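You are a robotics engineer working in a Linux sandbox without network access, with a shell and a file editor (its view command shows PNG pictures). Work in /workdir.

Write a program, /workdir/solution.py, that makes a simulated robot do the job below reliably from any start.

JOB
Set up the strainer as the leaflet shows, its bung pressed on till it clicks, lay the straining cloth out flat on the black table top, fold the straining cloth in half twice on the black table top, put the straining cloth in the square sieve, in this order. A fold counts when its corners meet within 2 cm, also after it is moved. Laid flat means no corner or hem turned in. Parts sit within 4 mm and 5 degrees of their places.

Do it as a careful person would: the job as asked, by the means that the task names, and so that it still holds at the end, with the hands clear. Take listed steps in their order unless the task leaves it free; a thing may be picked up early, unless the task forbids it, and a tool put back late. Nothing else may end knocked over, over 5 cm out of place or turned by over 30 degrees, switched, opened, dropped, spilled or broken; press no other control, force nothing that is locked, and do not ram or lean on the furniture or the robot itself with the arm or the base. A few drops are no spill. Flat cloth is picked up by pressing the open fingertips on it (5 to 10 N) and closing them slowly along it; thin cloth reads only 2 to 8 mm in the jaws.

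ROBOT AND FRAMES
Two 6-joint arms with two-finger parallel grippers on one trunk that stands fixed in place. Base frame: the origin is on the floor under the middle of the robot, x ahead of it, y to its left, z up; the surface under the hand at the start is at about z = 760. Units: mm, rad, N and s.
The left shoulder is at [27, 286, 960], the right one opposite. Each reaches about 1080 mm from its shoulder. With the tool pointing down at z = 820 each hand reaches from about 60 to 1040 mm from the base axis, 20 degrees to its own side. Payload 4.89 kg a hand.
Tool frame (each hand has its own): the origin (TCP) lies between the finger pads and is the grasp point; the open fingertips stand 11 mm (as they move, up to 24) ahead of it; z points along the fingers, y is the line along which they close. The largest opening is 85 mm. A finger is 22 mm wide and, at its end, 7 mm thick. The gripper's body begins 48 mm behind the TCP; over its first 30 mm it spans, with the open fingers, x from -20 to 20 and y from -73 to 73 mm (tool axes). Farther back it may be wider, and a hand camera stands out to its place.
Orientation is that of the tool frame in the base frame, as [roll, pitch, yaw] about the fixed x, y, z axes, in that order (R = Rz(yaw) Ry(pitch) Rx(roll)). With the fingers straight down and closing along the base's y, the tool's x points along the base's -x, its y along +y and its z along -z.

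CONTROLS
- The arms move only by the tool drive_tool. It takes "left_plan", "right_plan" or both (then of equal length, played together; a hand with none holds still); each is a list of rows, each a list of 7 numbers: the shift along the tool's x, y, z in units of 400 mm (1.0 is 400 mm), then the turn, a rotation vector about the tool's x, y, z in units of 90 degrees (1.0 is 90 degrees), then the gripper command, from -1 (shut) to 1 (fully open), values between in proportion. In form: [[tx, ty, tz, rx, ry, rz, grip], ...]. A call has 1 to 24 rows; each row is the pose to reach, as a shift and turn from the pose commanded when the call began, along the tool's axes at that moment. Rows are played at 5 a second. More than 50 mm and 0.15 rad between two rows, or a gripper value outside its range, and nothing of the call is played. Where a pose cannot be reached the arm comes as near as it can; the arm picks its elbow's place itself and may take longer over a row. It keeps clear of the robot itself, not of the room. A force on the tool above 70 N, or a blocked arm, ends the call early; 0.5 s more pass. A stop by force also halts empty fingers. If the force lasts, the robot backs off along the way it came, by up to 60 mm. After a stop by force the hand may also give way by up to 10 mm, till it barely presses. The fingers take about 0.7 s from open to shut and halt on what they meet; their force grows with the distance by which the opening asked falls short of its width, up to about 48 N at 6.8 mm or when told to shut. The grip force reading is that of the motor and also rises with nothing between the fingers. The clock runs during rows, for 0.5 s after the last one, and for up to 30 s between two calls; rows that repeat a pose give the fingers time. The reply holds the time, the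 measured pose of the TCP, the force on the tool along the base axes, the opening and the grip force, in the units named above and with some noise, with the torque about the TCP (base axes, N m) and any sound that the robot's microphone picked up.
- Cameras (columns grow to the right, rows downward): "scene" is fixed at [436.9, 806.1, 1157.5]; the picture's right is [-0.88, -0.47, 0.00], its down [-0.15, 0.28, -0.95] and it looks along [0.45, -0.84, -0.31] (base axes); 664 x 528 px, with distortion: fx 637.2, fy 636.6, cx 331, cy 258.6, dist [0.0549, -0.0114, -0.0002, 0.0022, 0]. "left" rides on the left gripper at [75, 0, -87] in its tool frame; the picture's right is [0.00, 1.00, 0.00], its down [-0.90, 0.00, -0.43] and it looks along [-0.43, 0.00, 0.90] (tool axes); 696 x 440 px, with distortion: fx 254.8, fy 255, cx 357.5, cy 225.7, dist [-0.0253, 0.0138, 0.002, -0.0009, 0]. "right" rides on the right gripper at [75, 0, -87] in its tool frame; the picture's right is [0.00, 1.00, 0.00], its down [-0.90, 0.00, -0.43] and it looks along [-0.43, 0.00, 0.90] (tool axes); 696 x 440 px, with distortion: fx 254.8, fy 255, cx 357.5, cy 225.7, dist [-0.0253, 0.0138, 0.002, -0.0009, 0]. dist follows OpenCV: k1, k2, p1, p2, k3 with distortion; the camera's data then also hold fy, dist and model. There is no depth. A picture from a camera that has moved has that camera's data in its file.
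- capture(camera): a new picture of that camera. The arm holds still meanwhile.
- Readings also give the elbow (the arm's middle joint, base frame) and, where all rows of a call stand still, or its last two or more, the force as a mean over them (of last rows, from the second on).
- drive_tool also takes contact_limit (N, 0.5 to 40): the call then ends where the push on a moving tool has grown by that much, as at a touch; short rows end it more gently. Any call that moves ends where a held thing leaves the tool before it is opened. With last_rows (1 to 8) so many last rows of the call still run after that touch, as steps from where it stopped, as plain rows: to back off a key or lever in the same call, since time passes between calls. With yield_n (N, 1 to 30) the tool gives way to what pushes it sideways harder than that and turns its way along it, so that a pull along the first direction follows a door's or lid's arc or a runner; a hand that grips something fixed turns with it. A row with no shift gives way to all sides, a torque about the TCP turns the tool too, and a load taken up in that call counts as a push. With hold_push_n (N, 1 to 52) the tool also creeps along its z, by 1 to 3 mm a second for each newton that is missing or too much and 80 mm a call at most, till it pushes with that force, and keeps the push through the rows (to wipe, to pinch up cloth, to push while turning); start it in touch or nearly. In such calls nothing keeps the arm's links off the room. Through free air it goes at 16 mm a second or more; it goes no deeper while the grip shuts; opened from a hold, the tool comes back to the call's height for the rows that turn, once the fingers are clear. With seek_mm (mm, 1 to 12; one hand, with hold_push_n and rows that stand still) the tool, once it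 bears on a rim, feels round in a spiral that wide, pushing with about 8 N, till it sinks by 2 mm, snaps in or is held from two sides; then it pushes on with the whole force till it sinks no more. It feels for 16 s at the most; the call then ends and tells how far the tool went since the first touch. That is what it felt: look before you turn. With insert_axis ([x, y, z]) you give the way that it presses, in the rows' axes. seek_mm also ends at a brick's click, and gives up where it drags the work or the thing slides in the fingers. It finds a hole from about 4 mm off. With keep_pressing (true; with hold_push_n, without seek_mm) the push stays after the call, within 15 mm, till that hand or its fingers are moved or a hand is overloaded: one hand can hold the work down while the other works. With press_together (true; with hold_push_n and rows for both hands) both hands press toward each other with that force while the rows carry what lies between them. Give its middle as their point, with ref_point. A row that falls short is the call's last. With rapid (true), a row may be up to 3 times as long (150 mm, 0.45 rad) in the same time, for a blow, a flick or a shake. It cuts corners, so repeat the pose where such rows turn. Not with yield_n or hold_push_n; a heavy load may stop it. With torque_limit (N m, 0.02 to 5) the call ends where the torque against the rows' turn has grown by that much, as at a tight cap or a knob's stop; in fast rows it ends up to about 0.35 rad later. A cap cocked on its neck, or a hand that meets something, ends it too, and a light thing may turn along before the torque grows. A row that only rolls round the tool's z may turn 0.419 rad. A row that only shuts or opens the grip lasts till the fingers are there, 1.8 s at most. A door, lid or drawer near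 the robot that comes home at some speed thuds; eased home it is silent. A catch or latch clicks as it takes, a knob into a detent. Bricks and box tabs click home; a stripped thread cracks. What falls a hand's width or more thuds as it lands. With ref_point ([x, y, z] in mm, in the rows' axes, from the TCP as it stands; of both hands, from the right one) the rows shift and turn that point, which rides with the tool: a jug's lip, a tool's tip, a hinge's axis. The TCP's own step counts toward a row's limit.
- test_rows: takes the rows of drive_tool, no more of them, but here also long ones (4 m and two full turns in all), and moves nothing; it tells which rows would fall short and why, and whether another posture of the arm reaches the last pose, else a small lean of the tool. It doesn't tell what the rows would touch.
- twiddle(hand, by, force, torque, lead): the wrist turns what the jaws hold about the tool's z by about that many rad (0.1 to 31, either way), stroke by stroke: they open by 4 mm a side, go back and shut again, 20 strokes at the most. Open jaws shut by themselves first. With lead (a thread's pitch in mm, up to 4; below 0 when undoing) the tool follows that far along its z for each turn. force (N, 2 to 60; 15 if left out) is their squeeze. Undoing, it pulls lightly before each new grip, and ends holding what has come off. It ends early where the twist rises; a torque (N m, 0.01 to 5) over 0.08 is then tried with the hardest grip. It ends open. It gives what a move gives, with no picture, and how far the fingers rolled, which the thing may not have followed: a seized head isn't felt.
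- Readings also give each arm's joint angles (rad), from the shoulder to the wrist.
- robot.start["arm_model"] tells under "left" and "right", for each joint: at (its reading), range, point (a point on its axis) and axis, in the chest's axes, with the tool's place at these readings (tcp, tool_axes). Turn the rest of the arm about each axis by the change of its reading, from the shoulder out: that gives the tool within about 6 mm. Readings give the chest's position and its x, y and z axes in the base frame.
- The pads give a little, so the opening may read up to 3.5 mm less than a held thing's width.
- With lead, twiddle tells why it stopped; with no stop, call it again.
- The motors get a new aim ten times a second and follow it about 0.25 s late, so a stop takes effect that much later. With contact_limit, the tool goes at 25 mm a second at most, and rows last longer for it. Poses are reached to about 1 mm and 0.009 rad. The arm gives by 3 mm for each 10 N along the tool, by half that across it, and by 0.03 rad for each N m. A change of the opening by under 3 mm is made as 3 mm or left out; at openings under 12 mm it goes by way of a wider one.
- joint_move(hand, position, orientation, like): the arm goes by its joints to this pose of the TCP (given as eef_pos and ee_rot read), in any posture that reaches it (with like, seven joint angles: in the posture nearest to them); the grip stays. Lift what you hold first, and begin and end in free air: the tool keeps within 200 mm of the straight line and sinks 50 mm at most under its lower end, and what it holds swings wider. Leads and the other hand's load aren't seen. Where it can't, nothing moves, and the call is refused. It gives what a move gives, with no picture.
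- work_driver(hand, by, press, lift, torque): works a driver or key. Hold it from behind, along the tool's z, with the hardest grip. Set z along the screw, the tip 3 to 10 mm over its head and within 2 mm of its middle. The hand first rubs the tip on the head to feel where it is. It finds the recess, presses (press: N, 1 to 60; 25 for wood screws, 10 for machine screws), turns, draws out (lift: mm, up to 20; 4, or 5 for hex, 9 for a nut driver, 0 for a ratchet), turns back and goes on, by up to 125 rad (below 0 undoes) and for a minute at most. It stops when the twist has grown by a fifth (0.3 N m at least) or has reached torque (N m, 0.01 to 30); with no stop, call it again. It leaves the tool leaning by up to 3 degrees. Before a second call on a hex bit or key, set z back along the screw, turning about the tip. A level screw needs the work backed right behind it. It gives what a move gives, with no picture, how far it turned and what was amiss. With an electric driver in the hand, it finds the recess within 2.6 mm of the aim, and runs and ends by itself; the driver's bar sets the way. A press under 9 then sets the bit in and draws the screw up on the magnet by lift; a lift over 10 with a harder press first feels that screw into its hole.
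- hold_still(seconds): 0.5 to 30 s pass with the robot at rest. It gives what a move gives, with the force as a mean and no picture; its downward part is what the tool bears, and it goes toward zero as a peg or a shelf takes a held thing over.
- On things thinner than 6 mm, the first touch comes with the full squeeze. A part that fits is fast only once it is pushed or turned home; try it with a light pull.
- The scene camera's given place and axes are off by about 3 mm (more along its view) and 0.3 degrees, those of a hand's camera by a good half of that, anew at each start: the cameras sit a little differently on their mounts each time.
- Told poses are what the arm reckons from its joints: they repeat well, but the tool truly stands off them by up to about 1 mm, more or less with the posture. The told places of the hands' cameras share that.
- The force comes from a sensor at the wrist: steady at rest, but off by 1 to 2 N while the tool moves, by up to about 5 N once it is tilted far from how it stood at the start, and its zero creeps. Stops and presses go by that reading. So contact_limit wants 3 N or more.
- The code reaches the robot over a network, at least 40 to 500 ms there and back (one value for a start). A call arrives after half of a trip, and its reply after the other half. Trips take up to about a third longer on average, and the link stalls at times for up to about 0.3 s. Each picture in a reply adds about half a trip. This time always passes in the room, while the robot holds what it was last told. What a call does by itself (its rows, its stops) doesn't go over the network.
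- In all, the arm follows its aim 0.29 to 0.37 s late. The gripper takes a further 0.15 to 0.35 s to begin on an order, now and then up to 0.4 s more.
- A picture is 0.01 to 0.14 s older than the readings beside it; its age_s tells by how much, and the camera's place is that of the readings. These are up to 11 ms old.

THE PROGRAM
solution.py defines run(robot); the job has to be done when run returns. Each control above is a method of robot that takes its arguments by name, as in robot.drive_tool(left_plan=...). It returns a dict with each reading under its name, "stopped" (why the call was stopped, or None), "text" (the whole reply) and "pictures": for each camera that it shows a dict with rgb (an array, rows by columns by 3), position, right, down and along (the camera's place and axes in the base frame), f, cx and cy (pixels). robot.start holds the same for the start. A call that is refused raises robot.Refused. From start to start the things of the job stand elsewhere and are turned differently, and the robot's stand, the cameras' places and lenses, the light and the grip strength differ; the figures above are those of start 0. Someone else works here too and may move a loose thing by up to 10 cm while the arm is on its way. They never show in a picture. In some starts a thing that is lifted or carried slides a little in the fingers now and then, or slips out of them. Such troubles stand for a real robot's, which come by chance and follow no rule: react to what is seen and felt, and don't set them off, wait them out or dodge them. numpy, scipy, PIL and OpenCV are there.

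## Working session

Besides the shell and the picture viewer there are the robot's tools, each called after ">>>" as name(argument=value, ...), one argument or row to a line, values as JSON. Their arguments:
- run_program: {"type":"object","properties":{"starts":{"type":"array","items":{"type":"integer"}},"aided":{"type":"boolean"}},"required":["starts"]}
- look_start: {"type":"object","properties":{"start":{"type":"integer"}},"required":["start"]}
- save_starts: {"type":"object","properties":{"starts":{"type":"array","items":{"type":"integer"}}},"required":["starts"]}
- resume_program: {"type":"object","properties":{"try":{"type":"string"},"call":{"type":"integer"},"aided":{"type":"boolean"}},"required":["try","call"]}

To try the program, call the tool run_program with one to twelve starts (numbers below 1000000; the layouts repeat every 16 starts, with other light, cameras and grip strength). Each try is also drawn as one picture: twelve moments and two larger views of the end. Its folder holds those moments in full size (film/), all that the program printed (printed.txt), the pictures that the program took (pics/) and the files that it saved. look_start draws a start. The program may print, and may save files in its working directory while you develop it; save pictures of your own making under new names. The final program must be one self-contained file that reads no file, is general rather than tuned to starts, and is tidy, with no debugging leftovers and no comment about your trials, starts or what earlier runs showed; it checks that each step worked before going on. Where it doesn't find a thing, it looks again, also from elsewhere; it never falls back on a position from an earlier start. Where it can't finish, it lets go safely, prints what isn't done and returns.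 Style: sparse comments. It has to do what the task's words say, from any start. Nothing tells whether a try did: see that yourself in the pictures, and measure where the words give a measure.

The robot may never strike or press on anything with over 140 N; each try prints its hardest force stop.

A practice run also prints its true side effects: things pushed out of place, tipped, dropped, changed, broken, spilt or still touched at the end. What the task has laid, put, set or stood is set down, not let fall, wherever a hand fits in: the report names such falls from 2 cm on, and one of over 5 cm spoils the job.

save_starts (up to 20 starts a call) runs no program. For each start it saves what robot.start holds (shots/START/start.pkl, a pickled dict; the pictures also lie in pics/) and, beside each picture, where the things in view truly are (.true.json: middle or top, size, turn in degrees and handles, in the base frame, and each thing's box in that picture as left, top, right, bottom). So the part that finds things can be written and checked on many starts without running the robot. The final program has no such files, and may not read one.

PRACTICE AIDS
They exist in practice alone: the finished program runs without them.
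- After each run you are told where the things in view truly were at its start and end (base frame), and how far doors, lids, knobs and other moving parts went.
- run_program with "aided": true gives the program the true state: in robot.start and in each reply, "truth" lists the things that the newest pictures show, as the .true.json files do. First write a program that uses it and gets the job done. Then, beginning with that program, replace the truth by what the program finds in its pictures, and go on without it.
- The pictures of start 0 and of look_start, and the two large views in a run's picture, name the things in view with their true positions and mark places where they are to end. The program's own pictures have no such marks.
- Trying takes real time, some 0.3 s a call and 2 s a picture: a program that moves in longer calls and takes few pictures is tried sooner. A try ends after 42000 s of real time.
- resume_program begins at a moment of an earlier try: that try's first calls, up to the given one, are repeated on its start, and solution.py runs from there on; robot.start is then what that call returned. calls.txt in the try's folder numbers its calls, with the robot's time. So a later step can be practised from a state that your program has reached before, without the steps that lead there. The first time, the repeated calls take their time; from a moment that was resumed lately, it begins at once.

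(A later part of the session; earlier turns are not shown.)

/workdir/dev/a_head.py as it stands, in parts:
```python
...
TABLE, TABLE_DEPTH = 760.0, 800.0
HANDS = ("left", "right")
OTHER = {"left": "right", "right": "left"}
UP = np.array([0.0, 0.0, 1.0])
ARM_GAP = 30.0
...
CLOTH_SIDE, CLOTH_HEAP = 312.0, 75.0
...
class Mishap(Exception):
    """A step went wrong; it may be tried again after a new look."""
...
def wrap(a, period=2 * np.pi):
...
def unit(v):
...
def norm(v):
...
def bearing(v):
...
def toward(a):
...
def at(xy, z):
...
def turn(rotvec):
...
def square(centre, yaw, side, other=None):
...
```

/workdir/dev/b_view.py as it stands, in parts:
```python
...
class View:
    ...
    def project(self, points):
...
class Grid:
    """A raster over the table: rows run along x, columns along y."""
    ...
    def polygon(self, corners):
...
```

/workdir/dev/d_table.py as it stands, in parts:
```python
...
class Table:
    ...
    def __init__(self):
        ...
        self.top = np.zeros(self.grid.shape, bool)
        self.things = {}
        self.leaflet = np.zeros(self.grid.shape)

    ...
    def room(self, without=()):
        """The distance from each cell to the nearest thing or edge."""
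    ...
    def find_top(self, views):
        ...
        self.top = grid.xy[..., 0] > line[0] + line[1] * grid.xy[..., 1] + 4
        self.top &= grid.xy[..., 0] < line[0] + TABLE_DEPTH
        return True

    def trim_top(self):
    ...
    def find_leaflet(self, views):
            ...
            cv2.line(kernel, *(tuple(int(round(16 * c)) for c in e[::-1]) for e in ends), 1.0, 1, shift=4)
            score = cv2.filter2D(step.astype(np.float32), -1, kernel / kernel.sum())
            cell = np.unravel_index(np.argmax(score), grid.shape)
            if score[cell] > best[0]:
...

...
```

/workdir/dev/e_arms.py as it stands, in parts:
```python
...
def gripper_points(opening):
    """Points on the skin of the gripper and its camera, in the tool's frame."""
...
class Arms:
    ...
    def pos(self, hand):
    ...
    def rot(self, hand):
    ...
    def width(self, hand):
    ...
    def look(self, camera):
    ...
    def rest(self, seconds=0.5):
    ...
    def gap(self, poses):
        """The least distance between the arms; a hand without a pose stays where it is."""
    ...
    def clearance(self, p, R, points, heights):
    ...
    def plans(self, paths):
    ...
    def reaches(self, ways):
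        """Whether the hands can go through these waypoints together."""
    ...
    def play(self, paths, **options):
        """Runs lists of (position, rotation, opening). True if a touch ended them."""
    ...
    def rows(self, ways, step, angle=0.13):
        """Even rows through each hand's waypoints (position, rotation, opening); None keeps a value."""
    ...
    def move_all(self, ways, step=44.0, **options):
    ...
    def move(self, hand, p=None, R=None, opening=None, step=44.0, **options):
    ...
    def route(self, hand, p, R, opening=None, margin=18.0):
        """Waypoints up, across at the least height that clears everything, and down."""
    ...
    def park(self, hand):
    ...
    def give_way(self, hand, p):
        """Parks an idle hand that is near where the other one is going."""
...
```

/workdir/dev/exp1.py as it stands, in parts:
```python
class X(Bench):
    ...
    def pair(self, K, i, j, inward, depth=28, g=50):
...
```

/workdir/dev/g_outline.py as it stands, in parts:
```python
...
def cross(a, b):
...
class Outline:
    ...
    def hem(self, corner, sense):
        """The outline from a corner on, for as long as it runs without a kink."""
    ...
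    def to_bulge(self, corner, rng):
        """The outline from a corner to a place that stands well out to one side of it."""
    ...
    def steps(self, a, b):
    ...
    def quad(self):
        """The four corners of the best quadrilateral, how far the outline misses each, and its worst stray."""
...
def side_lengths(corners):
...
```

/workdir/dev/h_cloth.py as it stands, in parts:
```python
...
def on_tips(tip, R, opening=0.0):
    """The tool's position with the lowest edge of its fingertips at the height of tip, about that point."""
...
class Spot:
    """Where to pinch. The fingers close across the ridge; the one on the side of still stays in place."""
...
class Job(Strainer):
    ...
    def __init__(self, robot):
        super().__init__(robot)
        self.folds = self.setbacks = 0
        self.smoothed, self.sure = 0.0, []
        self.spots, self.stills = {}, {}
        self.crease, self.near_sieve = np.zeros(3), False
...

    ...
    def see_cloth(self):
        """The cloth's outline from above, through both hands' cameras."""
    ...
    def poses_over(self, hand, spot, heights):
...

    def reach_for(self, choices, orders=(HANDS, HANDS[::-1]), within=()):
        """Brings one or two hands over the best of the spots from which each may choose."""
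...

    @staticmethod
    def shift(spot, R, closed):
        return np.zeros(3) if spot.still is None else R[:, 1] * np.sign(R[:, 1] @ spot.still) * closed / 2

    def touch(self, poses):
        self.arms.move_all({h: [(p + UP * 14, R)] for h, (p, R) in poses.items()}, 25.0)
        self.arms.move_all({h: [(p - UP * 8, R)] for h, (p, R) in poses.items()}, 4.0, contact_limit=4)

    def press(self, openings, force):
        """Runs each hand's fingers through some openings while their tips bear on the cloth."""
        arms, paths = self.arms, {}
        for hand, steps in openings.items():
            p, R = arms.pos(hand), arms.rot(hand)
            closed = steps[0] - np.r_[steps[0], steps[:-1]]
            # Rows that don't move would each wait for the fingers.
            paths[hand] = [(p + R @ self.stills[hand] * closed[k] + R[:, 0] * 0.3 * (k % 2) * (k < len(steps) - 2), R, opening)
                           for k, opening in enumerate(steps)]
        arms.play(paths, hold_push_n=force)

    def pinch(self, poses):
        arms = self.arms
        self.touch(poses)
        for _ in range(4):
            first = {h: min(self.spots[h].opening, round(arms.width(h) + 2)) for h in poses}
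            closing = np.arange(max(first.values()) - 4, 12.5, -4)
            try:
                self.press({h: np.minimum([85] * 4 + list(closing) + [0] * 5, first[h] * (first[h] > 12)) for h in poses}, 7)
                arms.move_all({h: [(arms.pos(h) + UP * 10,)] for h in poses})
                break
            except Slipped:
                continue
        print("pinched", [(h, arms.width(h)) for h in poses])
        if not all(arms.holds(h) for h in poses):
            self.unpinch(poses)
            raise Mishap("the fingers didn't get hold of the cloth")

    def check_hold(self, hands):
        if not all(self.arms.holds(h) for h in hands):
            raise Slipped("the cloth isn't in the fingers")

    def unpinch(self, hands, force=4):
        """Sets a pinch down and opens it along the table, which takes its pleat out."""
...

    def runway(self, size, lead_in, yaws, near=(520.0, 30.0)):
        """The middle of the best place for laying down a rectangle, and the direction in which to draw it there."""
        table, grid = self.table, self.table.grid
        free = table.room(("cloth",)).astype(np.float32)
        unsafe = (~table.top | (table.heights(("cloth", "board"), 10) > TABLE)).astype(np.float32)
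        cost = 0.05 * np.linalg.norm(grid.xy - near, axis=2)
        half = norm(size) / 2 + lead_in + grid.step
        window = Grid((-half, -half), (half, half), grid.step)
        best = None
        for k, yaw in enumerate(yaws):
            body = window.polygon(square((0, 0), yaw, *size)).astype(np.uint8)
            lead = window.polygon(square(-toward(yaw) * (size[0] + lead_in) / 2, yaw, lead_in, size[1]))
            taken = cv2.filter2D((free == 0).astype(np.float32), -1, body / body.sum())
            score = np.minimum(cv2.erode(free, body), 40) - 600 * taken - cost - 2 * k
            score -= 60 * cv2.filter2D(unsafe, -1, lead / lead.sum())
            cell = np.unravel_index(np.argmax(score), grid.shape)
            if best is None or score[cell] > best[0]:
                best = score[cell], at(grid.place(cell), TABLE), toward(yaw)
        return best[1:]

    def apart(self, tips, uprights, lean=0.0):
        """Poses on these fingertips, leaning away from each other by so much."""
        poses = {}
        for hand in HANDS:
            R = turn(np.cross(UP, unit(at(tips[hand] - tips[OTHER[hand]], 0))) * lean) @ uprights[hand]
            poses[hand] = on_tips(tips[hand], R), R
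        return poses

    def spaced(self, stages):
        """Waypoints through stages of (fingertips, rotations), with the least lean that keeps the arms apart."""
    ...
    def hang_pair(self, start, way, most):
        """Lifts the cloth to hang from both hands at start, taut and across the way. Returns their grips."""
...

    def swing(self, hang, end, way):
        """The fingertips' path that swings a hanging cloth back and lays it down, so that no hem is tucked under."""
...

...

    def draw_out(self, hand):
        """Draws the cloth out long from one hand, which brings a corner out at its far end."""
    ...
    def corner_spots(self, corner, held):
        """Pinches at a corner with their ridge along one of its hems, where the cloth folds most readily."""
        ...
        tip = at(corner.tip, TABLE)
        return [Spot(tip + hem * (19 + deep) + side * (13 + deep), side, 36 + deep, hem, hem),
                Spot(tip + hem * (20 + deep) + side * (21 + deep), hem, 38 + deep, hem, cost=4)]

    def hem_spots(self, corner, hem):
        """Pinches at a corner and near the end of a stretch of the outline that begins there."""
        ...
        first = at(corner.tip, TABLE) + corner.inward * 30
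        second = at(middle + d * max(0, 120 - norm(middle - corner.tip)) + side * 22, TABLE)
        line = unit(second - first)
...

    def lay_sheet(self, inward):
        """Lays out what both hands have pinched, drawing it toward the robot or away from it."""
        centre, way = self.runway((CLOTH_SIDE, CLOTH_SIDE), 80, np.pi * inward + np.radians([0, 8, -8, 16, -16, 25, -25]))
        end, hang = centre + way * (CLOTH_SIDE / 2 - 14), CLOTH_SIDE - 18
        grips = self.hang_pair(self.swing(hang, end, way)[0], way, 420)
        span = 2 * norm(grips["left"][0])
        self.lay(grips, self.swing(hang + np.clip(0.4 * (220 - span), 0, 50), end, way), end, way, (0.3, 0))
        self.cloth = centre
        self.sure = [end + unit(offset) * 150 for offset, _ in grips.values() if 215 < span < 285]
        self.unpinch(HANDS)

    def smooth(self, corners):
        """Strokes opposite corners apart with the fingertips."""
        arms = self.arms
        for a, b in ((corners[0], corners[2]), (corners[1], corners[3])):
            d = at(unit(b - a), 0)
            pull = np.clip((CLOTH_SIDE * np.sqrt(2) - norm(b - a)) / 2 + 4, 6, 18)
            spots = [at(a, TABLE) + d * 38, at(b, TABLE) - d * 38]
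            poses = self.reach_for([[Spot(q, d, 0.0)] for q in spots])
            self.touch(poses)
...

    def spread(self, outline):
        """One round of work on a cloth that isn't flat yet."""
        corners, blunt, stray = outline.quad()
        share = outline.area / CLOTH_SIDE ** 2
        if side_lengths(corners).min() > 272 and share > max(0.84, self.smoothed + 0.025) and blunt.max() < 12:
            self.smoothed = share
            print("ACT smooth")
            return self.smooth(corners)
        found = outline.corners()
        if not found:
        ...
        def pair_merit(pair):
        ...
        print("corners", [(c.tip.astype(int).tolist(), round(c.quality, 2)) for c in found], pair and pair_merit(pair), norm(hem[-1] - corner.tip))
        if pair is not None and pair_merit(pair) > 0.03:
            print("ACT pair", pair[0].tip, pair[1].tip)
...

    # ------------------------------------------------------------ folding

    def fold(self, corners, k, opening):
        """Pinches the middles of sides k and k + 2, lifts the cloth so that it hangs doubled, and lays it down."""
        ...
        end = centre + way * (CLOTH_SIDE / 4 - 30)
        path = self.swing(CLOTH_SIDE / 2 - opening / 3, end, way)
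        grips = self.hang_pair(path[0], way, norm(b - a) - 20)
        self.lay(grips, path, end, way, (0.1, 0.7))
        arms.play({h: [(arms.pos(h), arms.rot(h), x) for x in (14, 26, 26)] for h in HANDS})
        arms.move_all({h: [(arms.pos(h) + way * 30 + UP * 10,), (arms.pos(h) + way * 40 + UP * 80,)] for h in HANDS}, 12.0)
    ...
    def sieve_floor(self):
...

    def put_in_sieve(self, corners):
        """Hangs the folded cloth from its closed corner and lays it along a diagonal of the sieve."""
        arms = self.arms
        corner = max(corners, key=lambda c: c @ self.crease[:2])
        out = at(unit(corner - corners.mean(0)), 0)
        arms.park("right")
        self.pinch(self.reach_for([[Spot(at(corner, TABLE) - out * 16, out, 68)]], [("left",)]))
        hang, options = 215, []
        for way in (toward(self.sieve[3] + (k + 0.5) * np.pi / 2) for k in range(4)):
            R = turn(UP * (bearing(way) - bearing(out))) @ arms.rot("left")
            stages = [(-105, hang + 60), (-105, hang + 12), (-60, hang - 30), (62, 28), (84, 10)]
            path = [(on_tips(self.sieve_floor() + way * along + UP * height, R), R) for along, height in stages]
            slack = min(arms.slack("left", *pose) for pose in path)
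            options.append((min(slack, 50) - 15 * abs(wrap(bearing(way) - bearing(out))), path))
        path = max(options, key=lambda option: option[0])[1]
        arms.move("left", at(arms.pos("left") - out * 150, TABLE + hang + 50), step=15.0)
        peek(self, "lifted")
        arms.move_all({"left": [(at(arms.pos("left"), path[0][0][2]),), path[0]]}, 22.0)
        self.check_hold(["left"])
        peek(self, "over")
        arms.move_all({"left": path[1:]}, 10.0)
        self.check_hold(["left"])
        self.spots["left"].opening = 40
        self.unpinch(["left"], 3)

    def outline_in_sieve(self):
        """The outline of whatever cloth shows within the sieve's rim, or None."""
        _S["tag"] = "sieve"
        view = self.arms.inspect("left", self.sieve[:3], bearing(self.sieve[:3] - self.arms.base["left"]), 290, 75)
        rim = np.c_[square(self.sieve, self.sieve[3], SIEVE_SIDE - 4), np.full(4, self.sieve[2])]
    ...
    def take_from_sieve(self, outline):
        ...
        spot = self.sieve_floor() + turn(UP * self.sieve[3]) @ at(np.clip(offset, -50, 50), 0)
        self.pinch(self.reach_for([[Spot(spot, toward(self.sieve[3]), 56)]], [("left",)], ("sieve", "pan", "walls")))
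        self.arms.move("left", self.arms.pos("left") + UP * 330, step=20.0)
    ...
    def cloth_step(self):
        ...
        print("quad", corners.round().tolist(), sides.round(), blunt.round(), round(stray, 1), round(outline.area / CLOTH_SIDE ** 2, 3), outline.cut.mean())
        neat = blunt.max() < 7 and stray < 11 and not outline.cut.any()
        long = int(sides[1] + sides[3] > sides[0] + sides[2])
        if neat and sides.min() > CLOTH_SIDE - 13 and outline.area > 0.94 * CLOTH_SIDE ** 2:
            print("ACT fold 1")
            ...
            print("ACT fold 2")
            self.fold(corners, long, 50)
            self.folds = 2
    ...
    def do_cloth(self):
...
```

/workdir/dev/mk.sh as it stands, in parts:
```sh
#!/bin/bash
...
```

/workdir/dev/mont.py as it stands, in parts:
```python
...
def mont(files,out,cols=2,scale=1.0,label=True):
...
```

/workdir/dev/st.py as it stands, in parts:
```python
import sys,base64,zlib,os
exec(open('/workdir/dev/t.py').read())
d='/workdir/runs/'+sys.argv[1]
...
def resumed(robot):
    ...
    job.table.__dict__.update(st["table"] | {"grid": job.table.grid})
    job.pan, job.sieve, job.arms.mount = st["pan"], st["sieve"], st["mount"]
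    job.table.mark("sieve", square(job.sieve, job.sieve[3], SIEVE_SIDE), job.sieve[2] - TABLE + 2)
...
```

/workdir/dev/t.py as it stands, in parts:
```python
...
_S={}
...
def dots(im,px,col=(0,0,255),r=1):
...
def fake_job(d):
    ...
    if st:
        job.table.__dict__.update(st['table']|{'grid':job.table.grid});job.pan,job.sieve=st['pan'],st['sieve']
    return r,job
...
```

View /workdir/tmp/a.png

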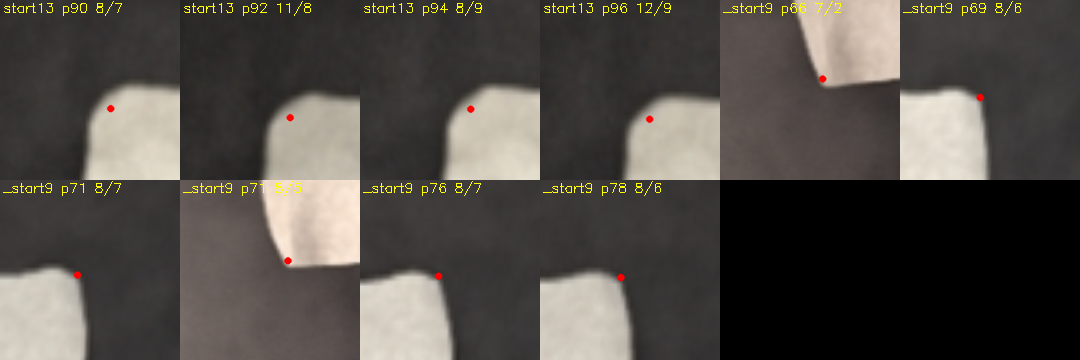

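```bash
cd /workdir; cp dev/h_cloth.py tmp/h_cloth_045.py; python3 - <<'E'
import re
def sub(f,a,b,n=1):
    s=open(f).read(); assert s.count(a)>=1,(f,a); open(f,'w').write(s.replace(a,b,n))
D='dev/d_table.py'; H='dev/h_cloth.py'
sub(D,"""            score = cv2.filter2D(step.astype(np.float32), -1, kernel / kernel.sum())
""","""            score = cv2.filter2D(step.astype(np.float32), -1, kernel / kernel.sum()) * (np.abs(grid.xy[..., 1] - 70) < 280)
""")
sub(D,"""        self.things = {}
""","""        self.edge, self.things = 0.0, {}
""")
sub(D,"""        self.top &= grid.xy[..., 0] < line[0] + TABLE_DEPTH
""","""        self.top &= grid.xy[..., 0] < line[0] + TABLE_DEPTH
        self.edge = line[0]
""")
sub('dev/st.py',"""    job.pan, job.sieve""","""    job.table.edge = job.table.grid.xy[job.table.top][:, 0].min() - 4
    job.pan, job.sieve""")
sub('dev/t.py',"""job.pan,job.sieve=st['pan'],st['sieve']""","""job.pan,job.sieve=st['pan'],st['sieve'];job.table.edge=job.table.grid.xy[job.table.top][:,0].min()-4""")
s=open(H).read()
def block(start,end,new):
    global s
    i=s.index(start); j=s.index(end,i); s=s[:i]+new+s[j:]
def rep(a,b):
    global s
    assert a in s,a; s=s.replace(a,b,1)
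rep("""        self.folds = self.setbacks = 0
        self.smoothed, self.sure = 0.0, []
""","""        self.folds = self.setbacks = self.near_misses = 0
        self.smoothed, self.sure = 0.0, []
""")
block("    def reach_for(","    @staticmethod",'''    def reach_for(self, *plans, hands=HANDS, within=()):
        """Brings the hands over the cloth by the first plan that works. A plan gives each hand some spots to choose from."""
        arms = self.arms
        heights = self.table.heights(("cloth", "board", *within), 8)
        for plan in plans:
            options = [option for order in itertools.permutations(hands, len(plan)) for option in itertools.product(*(
                [pose for spot in spots for pose in self.poses_over(hand, spot, heights)] for hand, spots in zip(order, plan)))]
            costs = [sum(cost for *_, cost in option) + self.rng.normal() * self.setbacks for option in options]
            for option in (options[k] for k in np.argsort(costs)[:300]):
                poses = {hand: (p, R) for hand, p, R, *_ in option}
                if len(poses) == 1:
                    arms.give_way(OTHER[option[0][0]], option[0][1])
                if arms.gap({hand: (p + self.shift(spot, R, spot.opening), R) for hand, p, R, spot, _ in option}) < ARM_GAP:
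                    continue
                ways = {hand: arms.route(hand, p + UP * 60, R, spot.opening) for hand, p, R, spot, _ in option}
                if arms.reaches({hand: way + [(poses[hand][0] + UP * 10,)] for hand, way in ways.items()}):
                    print("plan", [k for k, q in enumerate(plans) if q is plan], [(hand, spot.place[:2].round(), spot.cost) for hand, _, _, spot, _ in option])
                    arms.move_all(ways)
                    self.spots = {hand: spot for hand, _, _, spot, _ in option}
                    self.stills = {hand: R.T @ self.shift(spot, R, 1) for hand, _, R, spot, _ in option}
                    return poses
        raise Mishap("no way to reach the cloth")

''')
block("    def runway(","    def apart(",'''    def runway(self, size, lead_in, yaws, near=(520.0, 30.0)):
        """The middle of the best place for laying down a rectangle, and the direction in which to draw it there."""
        table, grid = self.table, self.table.grid
        free = table.room(("cloth",)).astype(np.float32)
        tall = table.heights(("cloth", "board"), 10) > TABLE
        unsafe = tall | ~table.top & (grid.xy[..., 0] > table.edge + 20)
        cost = 0.05 * np.linalg.norm(grid.xy - near, axis=2)
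        half = norm(size) / 2 + max(lead_in, 50) + grid.step
        window = Grid((-half, -half), (half, half), grid.step)

        def share(mask, ahead, yaw, length, width):
            kernel = window.polygon(square(toward(yaw) * ahead, yaw, length, width))
            return cv2.filter2D(mask.astype(np.float32), -1, kernel / kernel.sum())

        best = None
        for k, yaw in enumerate(yaws):
            body = window.polygon(square((0, 0), yaw, *size)).astype(np.uint8)
            score = np.minimum(cv2.erode(free, body), 45) - 600 * share(free == 0, 0, yaw, *size) - cost - 2 * k
            score -= 60 * share(unsafe, -(size[0] + lead_in) / 2, yaw, lead_in, size[1])
            score -= 200 * share(tall, size[0] / 2 - 20, yaw, 90, size[1] + 40)
            cell = np.unravel_index(np.argmax(score), grid.shape)
            if best is None or score[cell] > best[0]:
                best = score[cell], at(grid.place(cell), TABLE), toward(yaw)
        return best[1:]

''')
block("    def swing(","    def draw_out(",'''    @staticmethod
    def swing(hang):
        """Stages (behind its end, height) of a lay that swings the cloth back first, so that no hem is tucked under."""
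        back, top = 0.73 * hang + 98, 1.1 * hang + 21
        return [(0.46 * hang + 36, top), (back, top), (back, top), (back - 105, top - 85),
                (0.45 * hang - 30, 0.75 * hang - 68), (0.15 * hang + 12, 0.2 * hang), (0, 5)]

    @staticmethod
    def over_edge(hang, edge):
        """Stages of a lay that draws the cloth in over the table's edge, which lies so far behind its end."""
        return [(edge - 170, hang + 26), (edge + 45, hang + 26), (edge + 45, hang - 80), (edge - 150, 95), (55, 42), (0, 5)]

    def lay(self, grips, stages, end, way, leans, rapid=True):
        """Lays the hanging cloth down, where the hands stay clear of things. leans: how far the fingers point back at first and at last."""
        arms = self.arms
        heights, points = self.table.heights(("cloth",), 6), gripper_points(46)
        leans = np.interp(range(len(stages)), [2, len(stages) - 1], leans)
        for scale, shift in itertools.product((1, 0.85, 0.7), (15, -15, 30, -30, 50, -50)):
            place = end + np.cross(UP, way) * (shift - 15 * np.sign(shift))
            ways = self.spaced([({h: place - way * behind + UP * height + offset * scale for h, (offset, _) in grips.items()},
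                                 {h: turn(np.cross(UP, way) * lean) @ R for h, (_, R) in grips.items()})
                                for (behind, height), lean in zip(stages, leans)])
            if min(arms.clearance(p, R, points, heights) for poses in ways.values() for p, R in poses) > 0:
                break
        else:
            raise Mishap("no room to lay the cloth down")
        print("lay", place[:2].round(), way[:2], scale, shift)
        arms.move_all({hand: way[:1] for hand, way in ways.items()}, 20.0)
        arms.rest(1.0)
        self.check_hold(HANDS)
        if rapid:
            arms.play(arms.rows({hand: way[1:-1] for hand, way in ways.items()}, 149.0, 0.44), rapid=True)
        else:
            arms.move_all({hand: way[1:-1] for hand, way in ways.items()}, 16.0)
        arms.move_all({hand: way[-1:] for hand, way in ways.items()}, 12.0)
        self.check_hold(HANDS)
        return place

''')
rep("""        for scale, shift in itertools.product((1, 0.85, 0.7), (15, -15, 30, -30, 50, -50)):
            place = end + np.cross(UP, way) * (shift - 15 * np.sign(shift))""","""        for scale, shift in itertools.product((1, 0.85, 0.7), (0, 15, -15, 30, -30, 50, -50)):
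            place = end + np.cross(UP, way) * shift""")
rep("""        return [Spot(tip + hem * (19 + deep) + side * (13 + deep), side, 36 + deep, hem, hem),
                Spot(tip + hem * (20 + deep) + side * (21 + deep), hem, 38 + deep, hem, cost=4)]""",
"""        return [Spot(tip + hem * (25 + deep) + side * (14 + deep), side, 36 + deep, hem, hem),
                Spot(tip + hem * (20 + deep) + side * (25 + deep), hem, 38 + deep, hem, cost=4)]""")
rep("max(0, 120 - norm(middle - corner.tip))","max(0, 150 - norm(middle - corner.tip))")
block("    def lay_sheet(","    def smooth(",'''    def lay_sheet(self, inward):
        """Lays out what both hands have pinched, drawing it toward the robot or away from it."""
        yaws = np.pi * inward + np.radians([0, 8, -8, 16, -16, 25, -25])
        near = (520.0 if inward else self.table.edge + 230, 30.0)
        centre, way = self.runway((CLOTH_SIDE, CLOTH_SIDE), 80 if inward else 150, yaws, near)
        end, hang = centre + way * (CLOTH_SIDE / 2 - 14), CLOTH_SIDE - 18

        def stages(hang):
            return self.swing(hang) if inward else self.over_edge(hang, (end[0] - self.table.edge) / way[0])

        behind, height = stages(hang)[0]
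        grips = self.hang_pair(end - way * behind + UP * height, way, 420)
        span = 2 * norm(grips["left"][0])
        end = self.lay(grips, stages(hang + np.clip(0.4 * (205 - span), 0, 50)), end, way, (0.3 if inward else 0.5, 0), inward)
        self.cloth = centre
        self.sure = [end + unit(offset) * 150 for offset, _ in grips.values() if 200 < span < 275]
        self.unpinch(HANDS)

''')
rep("""            spots = [at(a, TABLE) + d * 38, at(b, TABLE) - d * 38]
            poses = self.reach_for([[Spot(q, d, 0.0)] for q in spots])""","""            poses = self.reach_for([[Spot(at(q, TABLE) + e * 32, d, 0.0)] for q, e in ((a, d), (b, -d))])""")
block("    def spread(","        found = outline.corners()",'''    def spread(self, outline):
        """One round of work on a cloth that isn't flat yet."""
        corners, blunt, _ = outline.quad()
        shortest = side_lengths(corners).min()
        if shortest > max(272, self.smoothed + 4) and outline.area > 0.86 * CLOTH_SIDE ** 2 and blunt.max() < 13:
            self.smoothed = shortest
            print("ACT smooth")
            return self.smooth(corners)
''')
block("        if pair is not None and pair_merit(pair) > 0.03:","    # ------------------------------------------------------------ folding",'''        plans = []
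        if pair is not None and pair_merit(pair) > 0.03:
            plans.append([self.corner_spots(a, int(outline.steps(a, b) < 0)) for a, b in (pair, pair[::-1])])
        if corner.quality > 0.15 and norm(hem[-1] - corner.tip) > 110 + 25 * self.setbacks:
            plans.append(self.hem_spots(corner, hem))
        print("ACT", "pair" if pair is not None and pair_merit(pair) > 0.03 else "hem" if plans else "bulge", len(plans))
        corner = max(found, key=lambda c: (c.quality + 0.02) * norm(c.tip - outline.middle))
        plans += [self.hem_spots(corner, outline.to_bulge(corner, self.rng)) for _ in range(3)]
        plans.append([[Spot(at(c.tip, TABLE) + c.inward * 30, c.inward, 40, cost=-5 * c.quality) for c in found]])
        poses = self.reach_for(*plans)
        self.pinch(poses)
        if len(poses) == 1:
            return self.draw_out(*poses)
        # Drawn toward the side on which its held hem lies, the cloth keeps the same face up.
        left, right = (self.spots[h].place[:2] for h in HANDS)
        self.lay_sheet(bool(cross(left - right, (left + right) / 2 - outline.points.mean(0)) > 0))

''')
rep("""        path = self.swing(CLOTH_SIDE / 2 - opening / 3, end, way)
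        grips = self.hang_pair(path[0], way, norm(b - a) - 20)
        self.lay(grips, path, end, way, (0.1, 0.7))
""","""        stages = self.swing(CLOTH_SIDE / 2 - opening / 3)
        grips = self.hang_pair(end - way * stages[0][0] + UP * stages[0][1], way, norm(b - a) - 20)
        end = self.lay(grips, stages, end, way, (0.1, 0.7))
""")
block("    def put_in_sieve(","    def outline_in_sieve(",'''    def put_in_sieve(self, corners):
        """Takes the folded cloth by its four open corners, which keeps them together, and lays it along a diagonal of the sieve."""
        arms = self.arms
        corner = min(corners, key=lambda c: c @ self.crease[:2])
        out = at(unit(corner - corners.mean(0)), 0)
        depth, opening = _S.get("grip", (26, 76))
        arms.park("right")
        self.pinch(self.reach_for([[Spot(at(corner, TABLE) - out * depth, out, opening)]], hands=["left"]))
        hang, options = 222 - depth, []
        for way in (toward(self.sieve[3] + (k + 0.5) * np.pi / 2) for k in range(4)):
            R = turn(UP * (bearing(way) - bearing(out))) @ arms.rot("left")
            stages = [(-100, hang + 60), (-100, hang + 8), (-55, hang - 32), (58, 30), (78, 14)]
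            path = [(on_tips(self.sieve_floor() + way * along + UP * height, R), R) for along, height in stages]
            slack = min(arms.slack("left", *pose) for pose in path)
            options.append((min(slack, 50) - 15 * abs(wrap(bearing(way) - bearing(out))), path))
        path = max(options, key=lambda option: option[0])[1]
        arms.move("left", at(arms.pos("left") - out * 150, TABLE + hang + 50), step=15.0)
        peek(self, "lifted")
        arms.move_all({"left": [(at(arms.pos("left"), path[0][0][2]),), path[0]]}, 22.0)
        self.check_hold(["left"])
        peek(self, "over")
        for pose in path[1:]:
            arms.move_all({"left": [pose]}, 10.0)
            peek(self, "in")
        self.check_hold(["left"])
        self.spots["left"].opening = 40
        self.unpinch(["left"], 3)

''')
rep("""[[Spot(spot, toward(self.sieve[3]), 56)]], [("left",)], ("sieve", "pan", "walls")))""","""[[Spot(spot, toward(self.sieve[3]), 56)]], hands=["left"], within=("sieve", "pan", "walls")))""")
rep("""        neat = blunt.max() < 7 and stray < 11 and not outline.cut.any()
""","""        neat = blunt.max() < min(7 + self.near_misses, 9.5) and stray < 11 and not outline.cut.any()
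        full = sides.min() > CLOTH_SIDE - min(9 + 2 * self.near_misses, 14) and outline.area > 0.96 * CLOTH_SIDE ** 2
        self.near_misses += sides.min() > CLOTH_SIDE - 18 and not (neat and full)
""")
rep("""        if neat and sides.min() > CLOTH_SIDE - 13 and outline.area > 0.94 * CLOTH_SIDE ** 2:""","""        if neat and full:""")
rep("self.fold(corners, long, 50)","self.fold(corners, long, 42)")
open(H,'w').write(s)
E
cat > dev/m14.py <<'E'


def main(robot):
    job = resumed(robot)
    job.folds, job.crease = 2, np.array([-1.0, 1.0, 0])
    job.cloth = np.array([520.0, 60.0, TABLE])
    _S["rounds"] = 2; _S["cap"] = 0; _S["grip"] = (26, 76)
    job.do_cloth()
E
ls runs/043_start9/state.pkl; python3 dev/st.py 043_start9; dev/mk.sh stdata m14; sed -n '300,304p' runs/043_start9/calls.txt | cut -c1-100
```

```text
runs/043_start9/state.pkl
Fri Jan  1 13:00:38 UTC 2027
300 567.7 s drive_tool
301 570.5 s drive_tool
302 570.6 s capture
303 570.8 s capture
304 574.6 s drive_tool
```

>>> resume_program(
  try="043_start9",
  call=303,
  aided=true,
)

```text
start 9: the program ran to its end; ended at 622 s after 27 calls; force stops 0; side effects: none; picture: runs/046_start9/film.png
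truly, at the start (base frame, mm): straining pan middle [709.0, 381.0, 790.0], turned 85.0 degrees; support bar middle [436.0, -344.0, 781.0], turned -92.0 degrees; support bar middle [481.0, -345.0, 781.0], turned -92.0 degrees; support bar middle [527.0, -347.0, 781.0], turned -92.0 degrees; square sieve middle [721.0, -437.0, 786.0], turned -57.0 degrees; drain bung middle [530.0, 333.0, 772.0], turned -34.0 degrees; straining cloth middle [670.0, -17.0, 781.0], its own corners [[660.0, -47.0, 767.0], [764.0, -8.0, 774.0], [735.0, 29.0, 761.0], [525.0, -21.0, 761.0]], 28% lying open; black table top top [625.0, 50.0, 760.0], turned 0.0 degrees; square sieve top [721.0, -437.0, 772.0], turned -57.0 degrees; sieve board middle [603.0, -349.0, 768.0], turned -92.0 degrees; aluminium guide bar middle [650.0, 580.0, 769.0], turned -2.0 degrees; strainer leaflet middle [916.0, -45.0, 893.0], turned -89.0 degrees
truly, at the end (base frame, mm): straining pan middle [709.0, 381.0, 790.0], turned 85.0 degrees; support bar middle [780.0, 375.0, 803.0], turned -95.0 degrees; support bar middle [710.0, 381.0, 803.0], turned -95.0 degrees; support bar middle [640.0, 386.0, 803.0], turned -95.0 degrees; square sieve middle [710.0, 381.0, 827.0], turned -94.0 degrees; straining cloth middle [709.0, 384.0, 819.0], its own corners [[775.0, 312.0, 814.0], [765.0, 313.0, 814.0], [762.0, 309.0, 850.0], [777.0, 310.0, 825.0]], 24% lying open; black table top top [625.0, 50.0, 760.0], turned 0.0 degrees; square sieve top [710.0, 381.0, 813.0], turned 86.0 degrees; sieve board middle [603.0, -349.0, 768.0], turned -92.0 degrees; aluminium guide bar middle [650.0, 580.0, 769.0], turned -2.0 degrees
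```

```bash
cd /workdir; grep -v ">>" runs/046_start9/log.txt | cut -c1-170; cat >> dev/t.py <<'E'
def crops(d,ns=None,size=240,out='/workdir/tmp/a.png',cols=4,px=340):
    r=Run(d);ims=[]
    for n in ns or range(1,len(r)+1):
        v=r[n];t=cloth_truth(v)
        if t is None: continue
        c=v.project(np.array(t['centre']))
        im=cv2.resize(cv2.getRectSubPix(bgr(v),(size,size),(float(c[0]),float(c[1]))),(px,px),interpolation=cv2.INTER_CUBIC);cv2.putText(im,f"p{n} {v.meta.get('tag')}",(3,14),0,.5,(0,255,255),1);ims.append(im)
    mont(ims,out,cols,1)
E
dev/py <<'E'
crops('046_start9',range(2,10),260)
E
```

```text
[2 573s p1]    truth [[601, -14, 761], [591, -18, 761], [599, -18, 770], [601, -10, 763]] 779.0 0.27 [10 12 10  4]
[3 573s p2]    truth [[601, -14, 761], [591, -18, 761], [599, -18, 770], [601, -10, 763]] 779.0 0.27 [10 12 10  4]
[3 573s p2] quad [[438.0, -19.0], [600.0, -20.0], [597.0, 142.0], [436.0, 139.0]] [162. 162. 161. 159.] [3. 4. 3. 1.] 3.0 0.268 0.0
[3 573s p2] ACT transfer
[5 577s p2] plan [0] [('left', array([581.,  -2.]), 0.0)]
[10 590s p2] pinched [('left', 3.1)]
[12 595s p3]    truth [[484, 94, 982], [477, 100, 984], [477, 102, 1024], [485, 94, 988]] 1024.0 0.13 [ 9 40 37  6]
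[14 600s p4]    truth [[652, 446, 1069], [646, 453, 1070], [647, 454, 1110], [654, 446, 1075]] 1110.0 0.14 [ 9 40 36  6]
[16 602s p5]    truth [[651, 446, 1016], [645, 453, 1017], [646, 454, 1057], [653, 446, 1022]] 1057.0 0.14 [ 9 40 36  6]
[18 605s p6]    truth [[680, 412, 976], [674, 419, 977], [675, 420, 1018], [682, 412, 982]] 1018.0 0.14 [ 9 41 37  6]
[20 609s p7]    truth [[753, 326, 842], [747, 333, 843], [747, 335, 883], [755, 326, 848]] 883.0 0.21 [ 9 40 37  6]
[22 611s p8]    truth [[766, 310, 826], [760, 317, 827], [760, 318, 867], [767, 310, 832]] 867.0 0.21 [ 9 40 36  6]
[27 622s p9]    truth [[775, 312, 814], [765, 313, 814], [762, 309, 850], [777, 310, 825]] 850.0 0.24 [10 36 29 11]
[27 622s p9] in sieve [160.9  165.41] 0.9578719565243252 0.0 (array([2.96, 0.97, 3.01, 1.84]), 11.213956264794255)
[27 622s p9] done: the cloth
```

View /workdir/tmp/a.png

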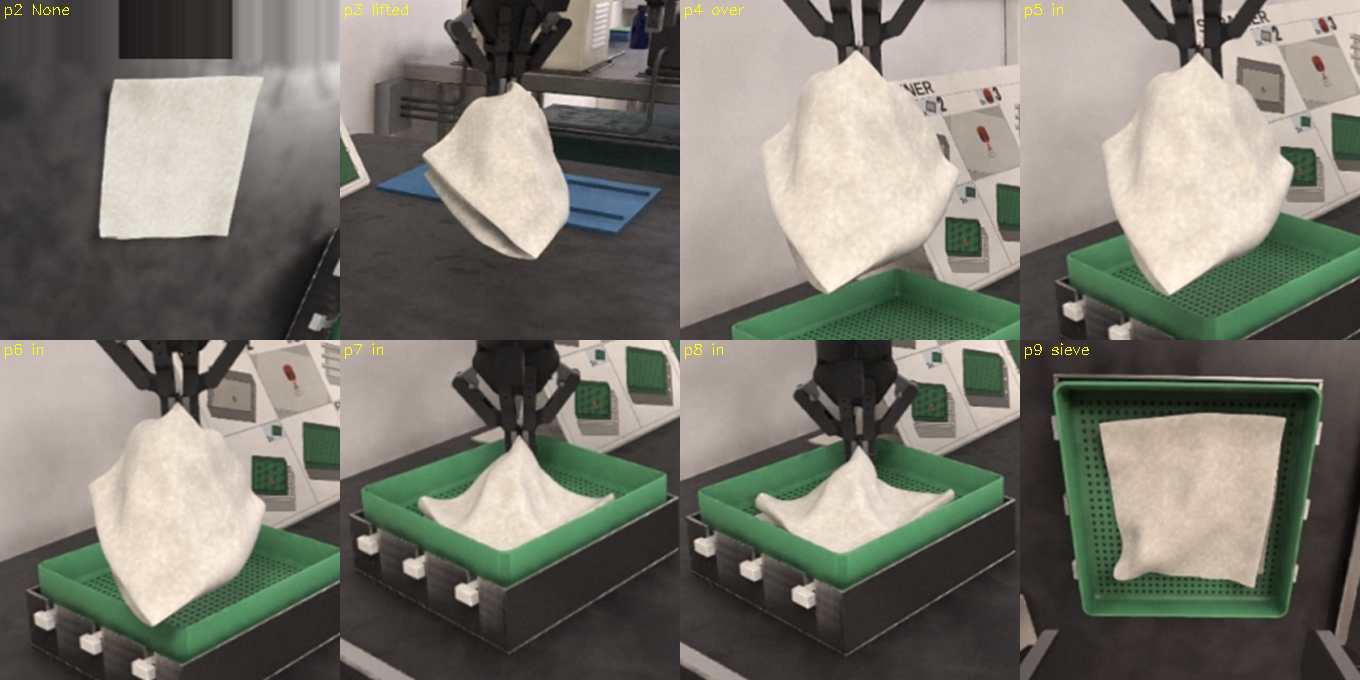

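```bash
cd /workdir; sed -i 's/_S\["grip"\] = (26, 76)/_S["grip"] = (36, 52)/' dev/m14.py; dev/mk.sh stdata m14
```

```text
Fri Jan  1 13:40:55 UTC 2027
```

>>> resume_program(
  try="043_start9",
  call=303,
  aided=true,
)

```text
start 9: the program ran to its end; ended at 712 s after 62 calls; force stops 0; side effects: none; picture: runs/047_start9/film.png
truly, at the start (base frame, mm): straining pan middle [709.0, 381.0, 790.0], turned 85.0 degrees; support bar middle [436.0, -344.0, 781.0], turned -92.0 degrees; support bar middle [481.0, -345.0, 781.0], turned -92.0 degrees; support bar middle [527.0, -347.0, 781.0], turned -92.0 degrees; square sieve middle [721.0, -437.0, 786.0], turned -57.0 degrees; drain bung middle [530.0, 333.0, 772.0], turned -34.0 degrees; straining cloth middle [670.0, -17.0, 781.0], its own corners [[660.0, -47.0, 767.0], [764.0, -8.0, 774.0], [735.0, 29.0, 761.0], [525.0, -21.0, 761.0]], 28% lying open; black table top top [625.0, 50.0, 760.0], turned 0.0 degrees; square sieve top [721.0, -437.0, 772.0], turned -57.0 degrees; sieve board middle [603.0, -349.0, 768.0], turned -92.0 degrees; aluminium guide bar middle [650.0, 580.0, 769.0], turned -2.0 degrees; strainer leaflet middle [916.0, -45.0, 893.0], turned -89.0 degrees
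truly, at the end (base frame, mm): straining pan middle [709.0, 381.0, 790.0], turned 85.0 degrees; support bar middle [780.0, 375.0, 803.0], turned -95.0 degrees; support bar middle [710.0, 381.0, 803.0], turned -95.0 degrees; support bar middle [641.0, 386.0, 803.0], turned -95.0 degrees; square sieve middle [709.0, 380.0, 827.0], turned -95.0 degrees; straining cloth middle [415.0, 0.0, 768.0], its own corners [[369.0, -160.0, 761.0], [498.0, -47.0, 772.0], [381.0, 206.0, 761.0], [494.0, 31.0, 761.0]], 35% lying open; black table top top [625.0, 50.0, 760.0], turned 0.0 degrees; square sieve top [709.0, 380.0, 813.0], turned 85.0 degrees; sieve board middle [603.0, -349.0, 768.0], turned -92.0 degrees
<run_path>.GiveUp: no success with the cloth
```

```bash
cd /workdir; grep -v ">>" runs/047_start9/log.txt | tail -n +5 | cut -c1-170; dev/py <<'E'
crops('047_start9',(3,4,8,9),260)
E
```

```text
[5 577s p2] plan [0] [('left', array([575.,   5.]), 0.0)]
[10 589s p2] pinched [('left', 1.9)]
[12 593s p3]    truth [[480, 20, 761], [468, 19, 761], [490, 87, 994], [484, 92, 984]] 994.0 0.14 [ 12 243  12 234]
[14 599s p4]    truth [[591, 397, 783], [598, 406, 816], [662, 433, 1080], [657, 439, 1070]] 1080.0 0.14 [ 34 272  12 297]
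[16 601s p5]    truth [[600, 406, 761], [569, 419, 765], [665, 431, 1028], [660, 437, 1018]] 1028.0 0.18 [ 33 280  12 265]
[18 603s p6]    truth [[596, 408, 761], [537, 420, 761], [693, 398, 988], [688, 403, 979]] 988.0 0.23 [ 60 276  11 236]
[20 607s p7]    truth [[598, 385, 761], [531, 400, 761], [765, 311, 863], [760, 317, 853]] 863.0 0.36 [ 68 270  12 198]
[22 609s p8]    truth [[596, 357, 761], [544, 365, 761], [779, 296, 848], [774, 302, 839]] 849.0 0.35 [ 52 259  11 201]
[27 619s p9]    truth [[595, 343, 761], [567, 344, 761], [786, 298, 833], [802, 313, 815]] 849.0 0.36 [ 28 235  28 216]
[27 619s p9] in sieve [168.09 220.89] 1.2650985910895765 0.3159340659340659 (array([ 2.18,  2.25, 10.13,  3.6 ]), 12.758283662690603)
[28 619s p9] plan [0] [('left', array([704., 397.]), 0.0)]
[33 638s p9] pinched [('left', 2.8)]
[44 672s p10]    truth [[421, 82, 761], [438, 129, 761], [318, 238, 763], [388, 176, 761]] 799.0 0.3 [ 49 162  93  99]
[45 672s p11]    truth [[421, 82, 761], [438, 129, 761], [318, 238, 763], [388, 176, 761]] 799.0 0.3 [ 49 162  93  99]
[45 672s p11] quad [[424.0, 84.0], [585.0, 100.0], [403.0, 284.0], [316.0, 238.0]] [161. 259.  98. 188.] [ 2. 10.  1.  3.] 41.0 0.301 0.0
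[45 672s p11] corners [([317, 238], 0.43), ([419, 81], 0.53), ([574, 100], 0.72), ([569, 173], 0.03), ([407, 287], 0.48)] 0.08620578875633544 147.13486731880425
[45 672s p11] ACT pair 2
[46 672s p11] plan [0] [('left', array([346., 223.]), 0.0), ('right', array([549., 112.]), 0.0)]
[51 684s p11] pinched [('left', 1.9), ('right', 1.6)]
[54 698s p11] span 301.24599904510745
[55 698s p12]    truth [[510, -43, 1038], [611, -30, 991], [526, 191, 1103], [558, 38, 892]] 1121.0 0.14 [112 261 262 173]
[55 698s p12] lay [377.  31.] [-1.  0.] 1 0
[62 712s p12] Traceback (most recent call last):
  File "solution.py", line 2335, in run
    main(Spy(robot))
    ~~~~^^^^^^^^^^^^
  File "solution.py", line 2359, in main
    job.do_cloth()
    ~~~~~~~~~~~~^^
  File "solution.py", line 2271, in do_cloth
    self.persist("the cloth", self.cloth_step, _S.get("rounds", 30))
    ~~~~~~~~~~~~^^^^^^^^^^^^^^^^^^^^^^^^^^^^^^^^^^^^^^^^^^^^^^^^^^^^
  File "solution.py", line 1123, in persist
    raise GiveUp(f"no success with {what}")
<run_path>.GiveUp: no success with the cloth
```

View /workdir/tmp/a.png

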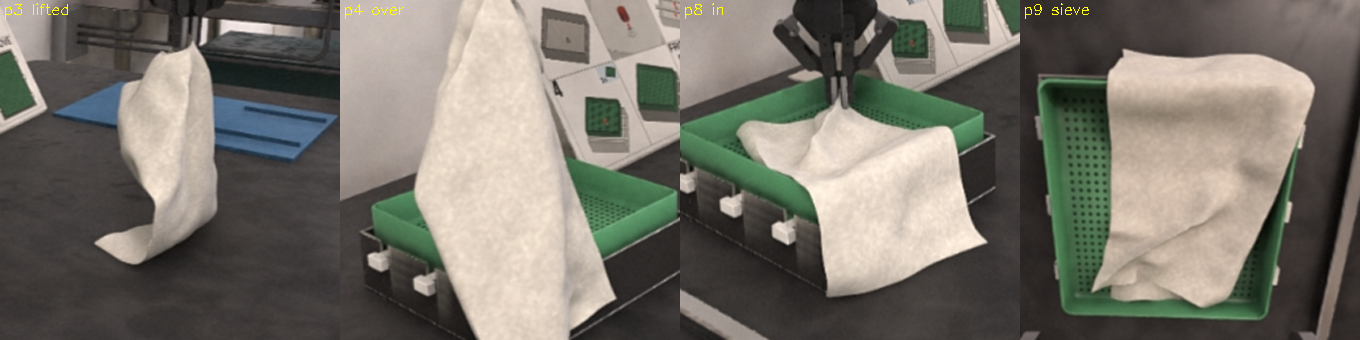

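```bash
cd /workdir
cat > dev/m15.py <<'E'


def main(robot):
    job = resumed(robot); a = job.arms
    job.cloth = np.array([520.0, 60.0, TABLE]); job.crease = np.array([-1.0, 1.0, 0])
    corners = job.see_cloth().quad()[0]
    corner = min(corners, key=lambda c: c @ job.crease[:2])
    out = at(unit(corner - corners.mean(0)), 0); side = np.cross(UP, out)
    def rep(tag, cam="left"):
        _S["tag"] = tag; _S["cloth"] = False
        v = a.look(cam)
        K = np.array([t for t in v.truth if t["name"] == "straining cloth"][0]["own_corners"])
        rel = K - at(corner, TABLE)
        print(tag, a.width("left"), np.c_[rel @ out, rel @ side, rel[:, 2]].round().astype(int).tolist(), "gap", round(max(norm(p - q) for p in K for q in K)))
    depth, opening = 15, 56
    a.park("right")
    poses = job.reach_for([[Spot(at(corner, TABLE) - out * depth, out, opening)]], hands=["left"])
    job.touch(poses); rep("touch")
    for lo, hi in ((40, opening), (28, 40), (14, 28)):
        job.press({"left": [hi] * 3 + list(np.arange(hi - 4, lo - 1, -4)) + [lo] * 3}, 7); rep("closing")
    job.press({"left": [14] * 2 + [0] * 5}, 7); rep("shut")
    a.move("left", a.pos("left") + UP * 10); rep("up")
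    p = a.pos("left")
    a.move("left", at(p - out * 150, TABLE + 260), step=15.0); rep("lifted", "scene")
    a.move_all({"left": [(p - out * 180 + UP * 205,), (p - out * 133 + UP * 165,), (p - out * 20 + UP * 22,), (p + UP * 5,)]}, 10.0); rep("laid", "scene")
    job.spots["left"].opening = 40
    job.unpinch(["left"], 3); rep("released")
E
dev/mk.sh stdata m15
```

```text
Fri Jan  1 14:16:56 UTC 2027
```

>>> resume_program(
  try="043_start9",
  call=303,
  aided=true,
)

```text
start 9: the program ran to its end; ended at 642 s after 28 calls; force stops 0; side effects: none; picture: runs/048_start9/film.png
truly, at the start (base frame, mm): straining pan middle [709.0, 381.0, 790.0], turned 85.0 degrees; support bar middle [436.0, -344.0, 781.0], turned -92.0 degrees; support bar middle [481.0, -345.0, 781.0], turned -92.0 degrees; support bar middle [527.0, -347.0, 781.0], turned -92.0 degrees; square sieve middle [721.0, -437.0, 786.0], turned -57.0 degrees; drain bung middle [530.0, 333.0, 772.0], turned -34.0 degrees; straining cloth middle [670.0, -17.0, 781.0], its own corners [[660.0, -47.0, 767.0], [764.0, -8.0, 774.0], [735.0, 29.0, 761.0], [525.0, -21.0, 761.0]], 28% lying open; black table top top [625.0, 50.0, 760.0], turned 0.0 degrees; square sieve top [721.0, -437.0, 772.0], turned -57.0 degrees; sieve board middle [603.0, -349.0, 768.0], turned -92.0 degrees; aluminium guide bar middle [650.0, 580.0, 769.0], turned -2.0 degrees; strainer leaflet middle [916.0, -45.0, 893.0], turned -89.0 degrees
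truly, at the end (base frame, mm): straining pan middle [709.0, 381.0, 790.0], turned 85.0 degrees; support bar middle [780.0, 375.0, 803.0], turned -95.0 degrees; support bar middle [710.0, 381.0, 803.0], turned -95.0 degrees; support bar middle [640.0, 386.0, 803.0], turned -95.0 degrees; square sieve middle [709.0, 380.0, 827.0], turned -95.0 degrees; straining cloth middle [512.0, 62.0, 772.0], its own corners [[591.0, -7.0, 761.0], [563.0, -15.0, 761.0], [570.0, -15.0, 774.0], [585.0, -10.0, 761.0]], 24% lying open; black table top top [625.0, 50.0, 760.0], turned 0.0 degrees; square sieve top [709.0, 380.0, 813.0], turned 85.0 degrees; strainer leaflet middle [916.0, -45.0, 893.0], turned -89.0 degrees; sieve board middle [603.0, -349.0, 768.0], turned -92.0 degrees
```

```bash
cd /workdir; grep -v ">>" runs/048_start9/log.txt | tail -n +3 | cut -c1-170; cat >> dev/t.py <<'E'
def tipcrops(d,ns,size=130,px=260,cols=5,out='/workdir/tmp/a.png'):
    r=Run(d);ims=[]
    for n in ns:
        v=r[n];t=cloth_truth(v);K=np.array(t['own_corners']);c=v.project(K.mean(0))
        im=cv2.resize(cv2.getRectSubPix(bgr(v),(size,size),(float(c[0]),float(c[1]))),(px,px),interpolation=cv2.INTER_CUBIC)
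        for i,k in enumerate(K):
            p=(v.project(k)-c)*px/size+px/2;dots(im,p,(0,0,255),2);cv2.putText(im,str(i),(int(p[0])+3,int(p[1])-3),0,.4,(255,0,0),1)
        cv2.putText(im,f"p{n} {v.meta.get('tag')}",(3,14),0,.5,(0,255,255),1);ims.append(im)
    mont(ims,out,cols,1)
E
dev/py <<'E'
tipcrops('048_start9',range(3,12))
E
```

```text
[5 576s p2] plan [0] [('left', array([591., -10.]), 0.0)]
[9 582s p3] touch 56.1 [[-6, 4, 1], [-10, -6, 1], [-4, 0, 10], [-8, 7, 3]] gap 13
[11 586s p4] closing 40.0 [[-6, 1, 1], [-10, -4, 1], [-11, 2, 18], [-11, 1, 4]] gap 18
[13 594s p5] closing 27.3 [[-10, 1, 1], [-14, -2, 0], [-20, 3, 22], [-15, -3, 5]] gap 23
[15 616s p6] closing 13.3 [[-13, 5, 1], [-14, -1, 0], [-27, 4, 24], [-17, -1, 6]] gap 28
[17 620s p7] shut 1.6 [[-13, -1, 1], [-14, 0, 0], [-27, 0, 26], [-16, -1, 7]] gap 29
[19 621s p8] up 1.6 [[-13, -1, 9], [-11, -4, 2], [-29, 1, 33], [-17, 0, 14]] gap 36
[21 626s p9] lifted 1.2 [[-165, 0, 237], [-69, -15, 1], [-186, -11, 256], [-168, 0, 243]] gap 280
[24 634s p10] laid 1.2 [[-13, -1, 13], [-32, -23, 1], [-27, -13, 32], [-17, 0, 18]] gap 33
[28 642s p11] released 43.7 [[-18, 2, 1], [-32, -23, 1], [-27, -18, 14], [-20, -4, 1]] gap 29
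```

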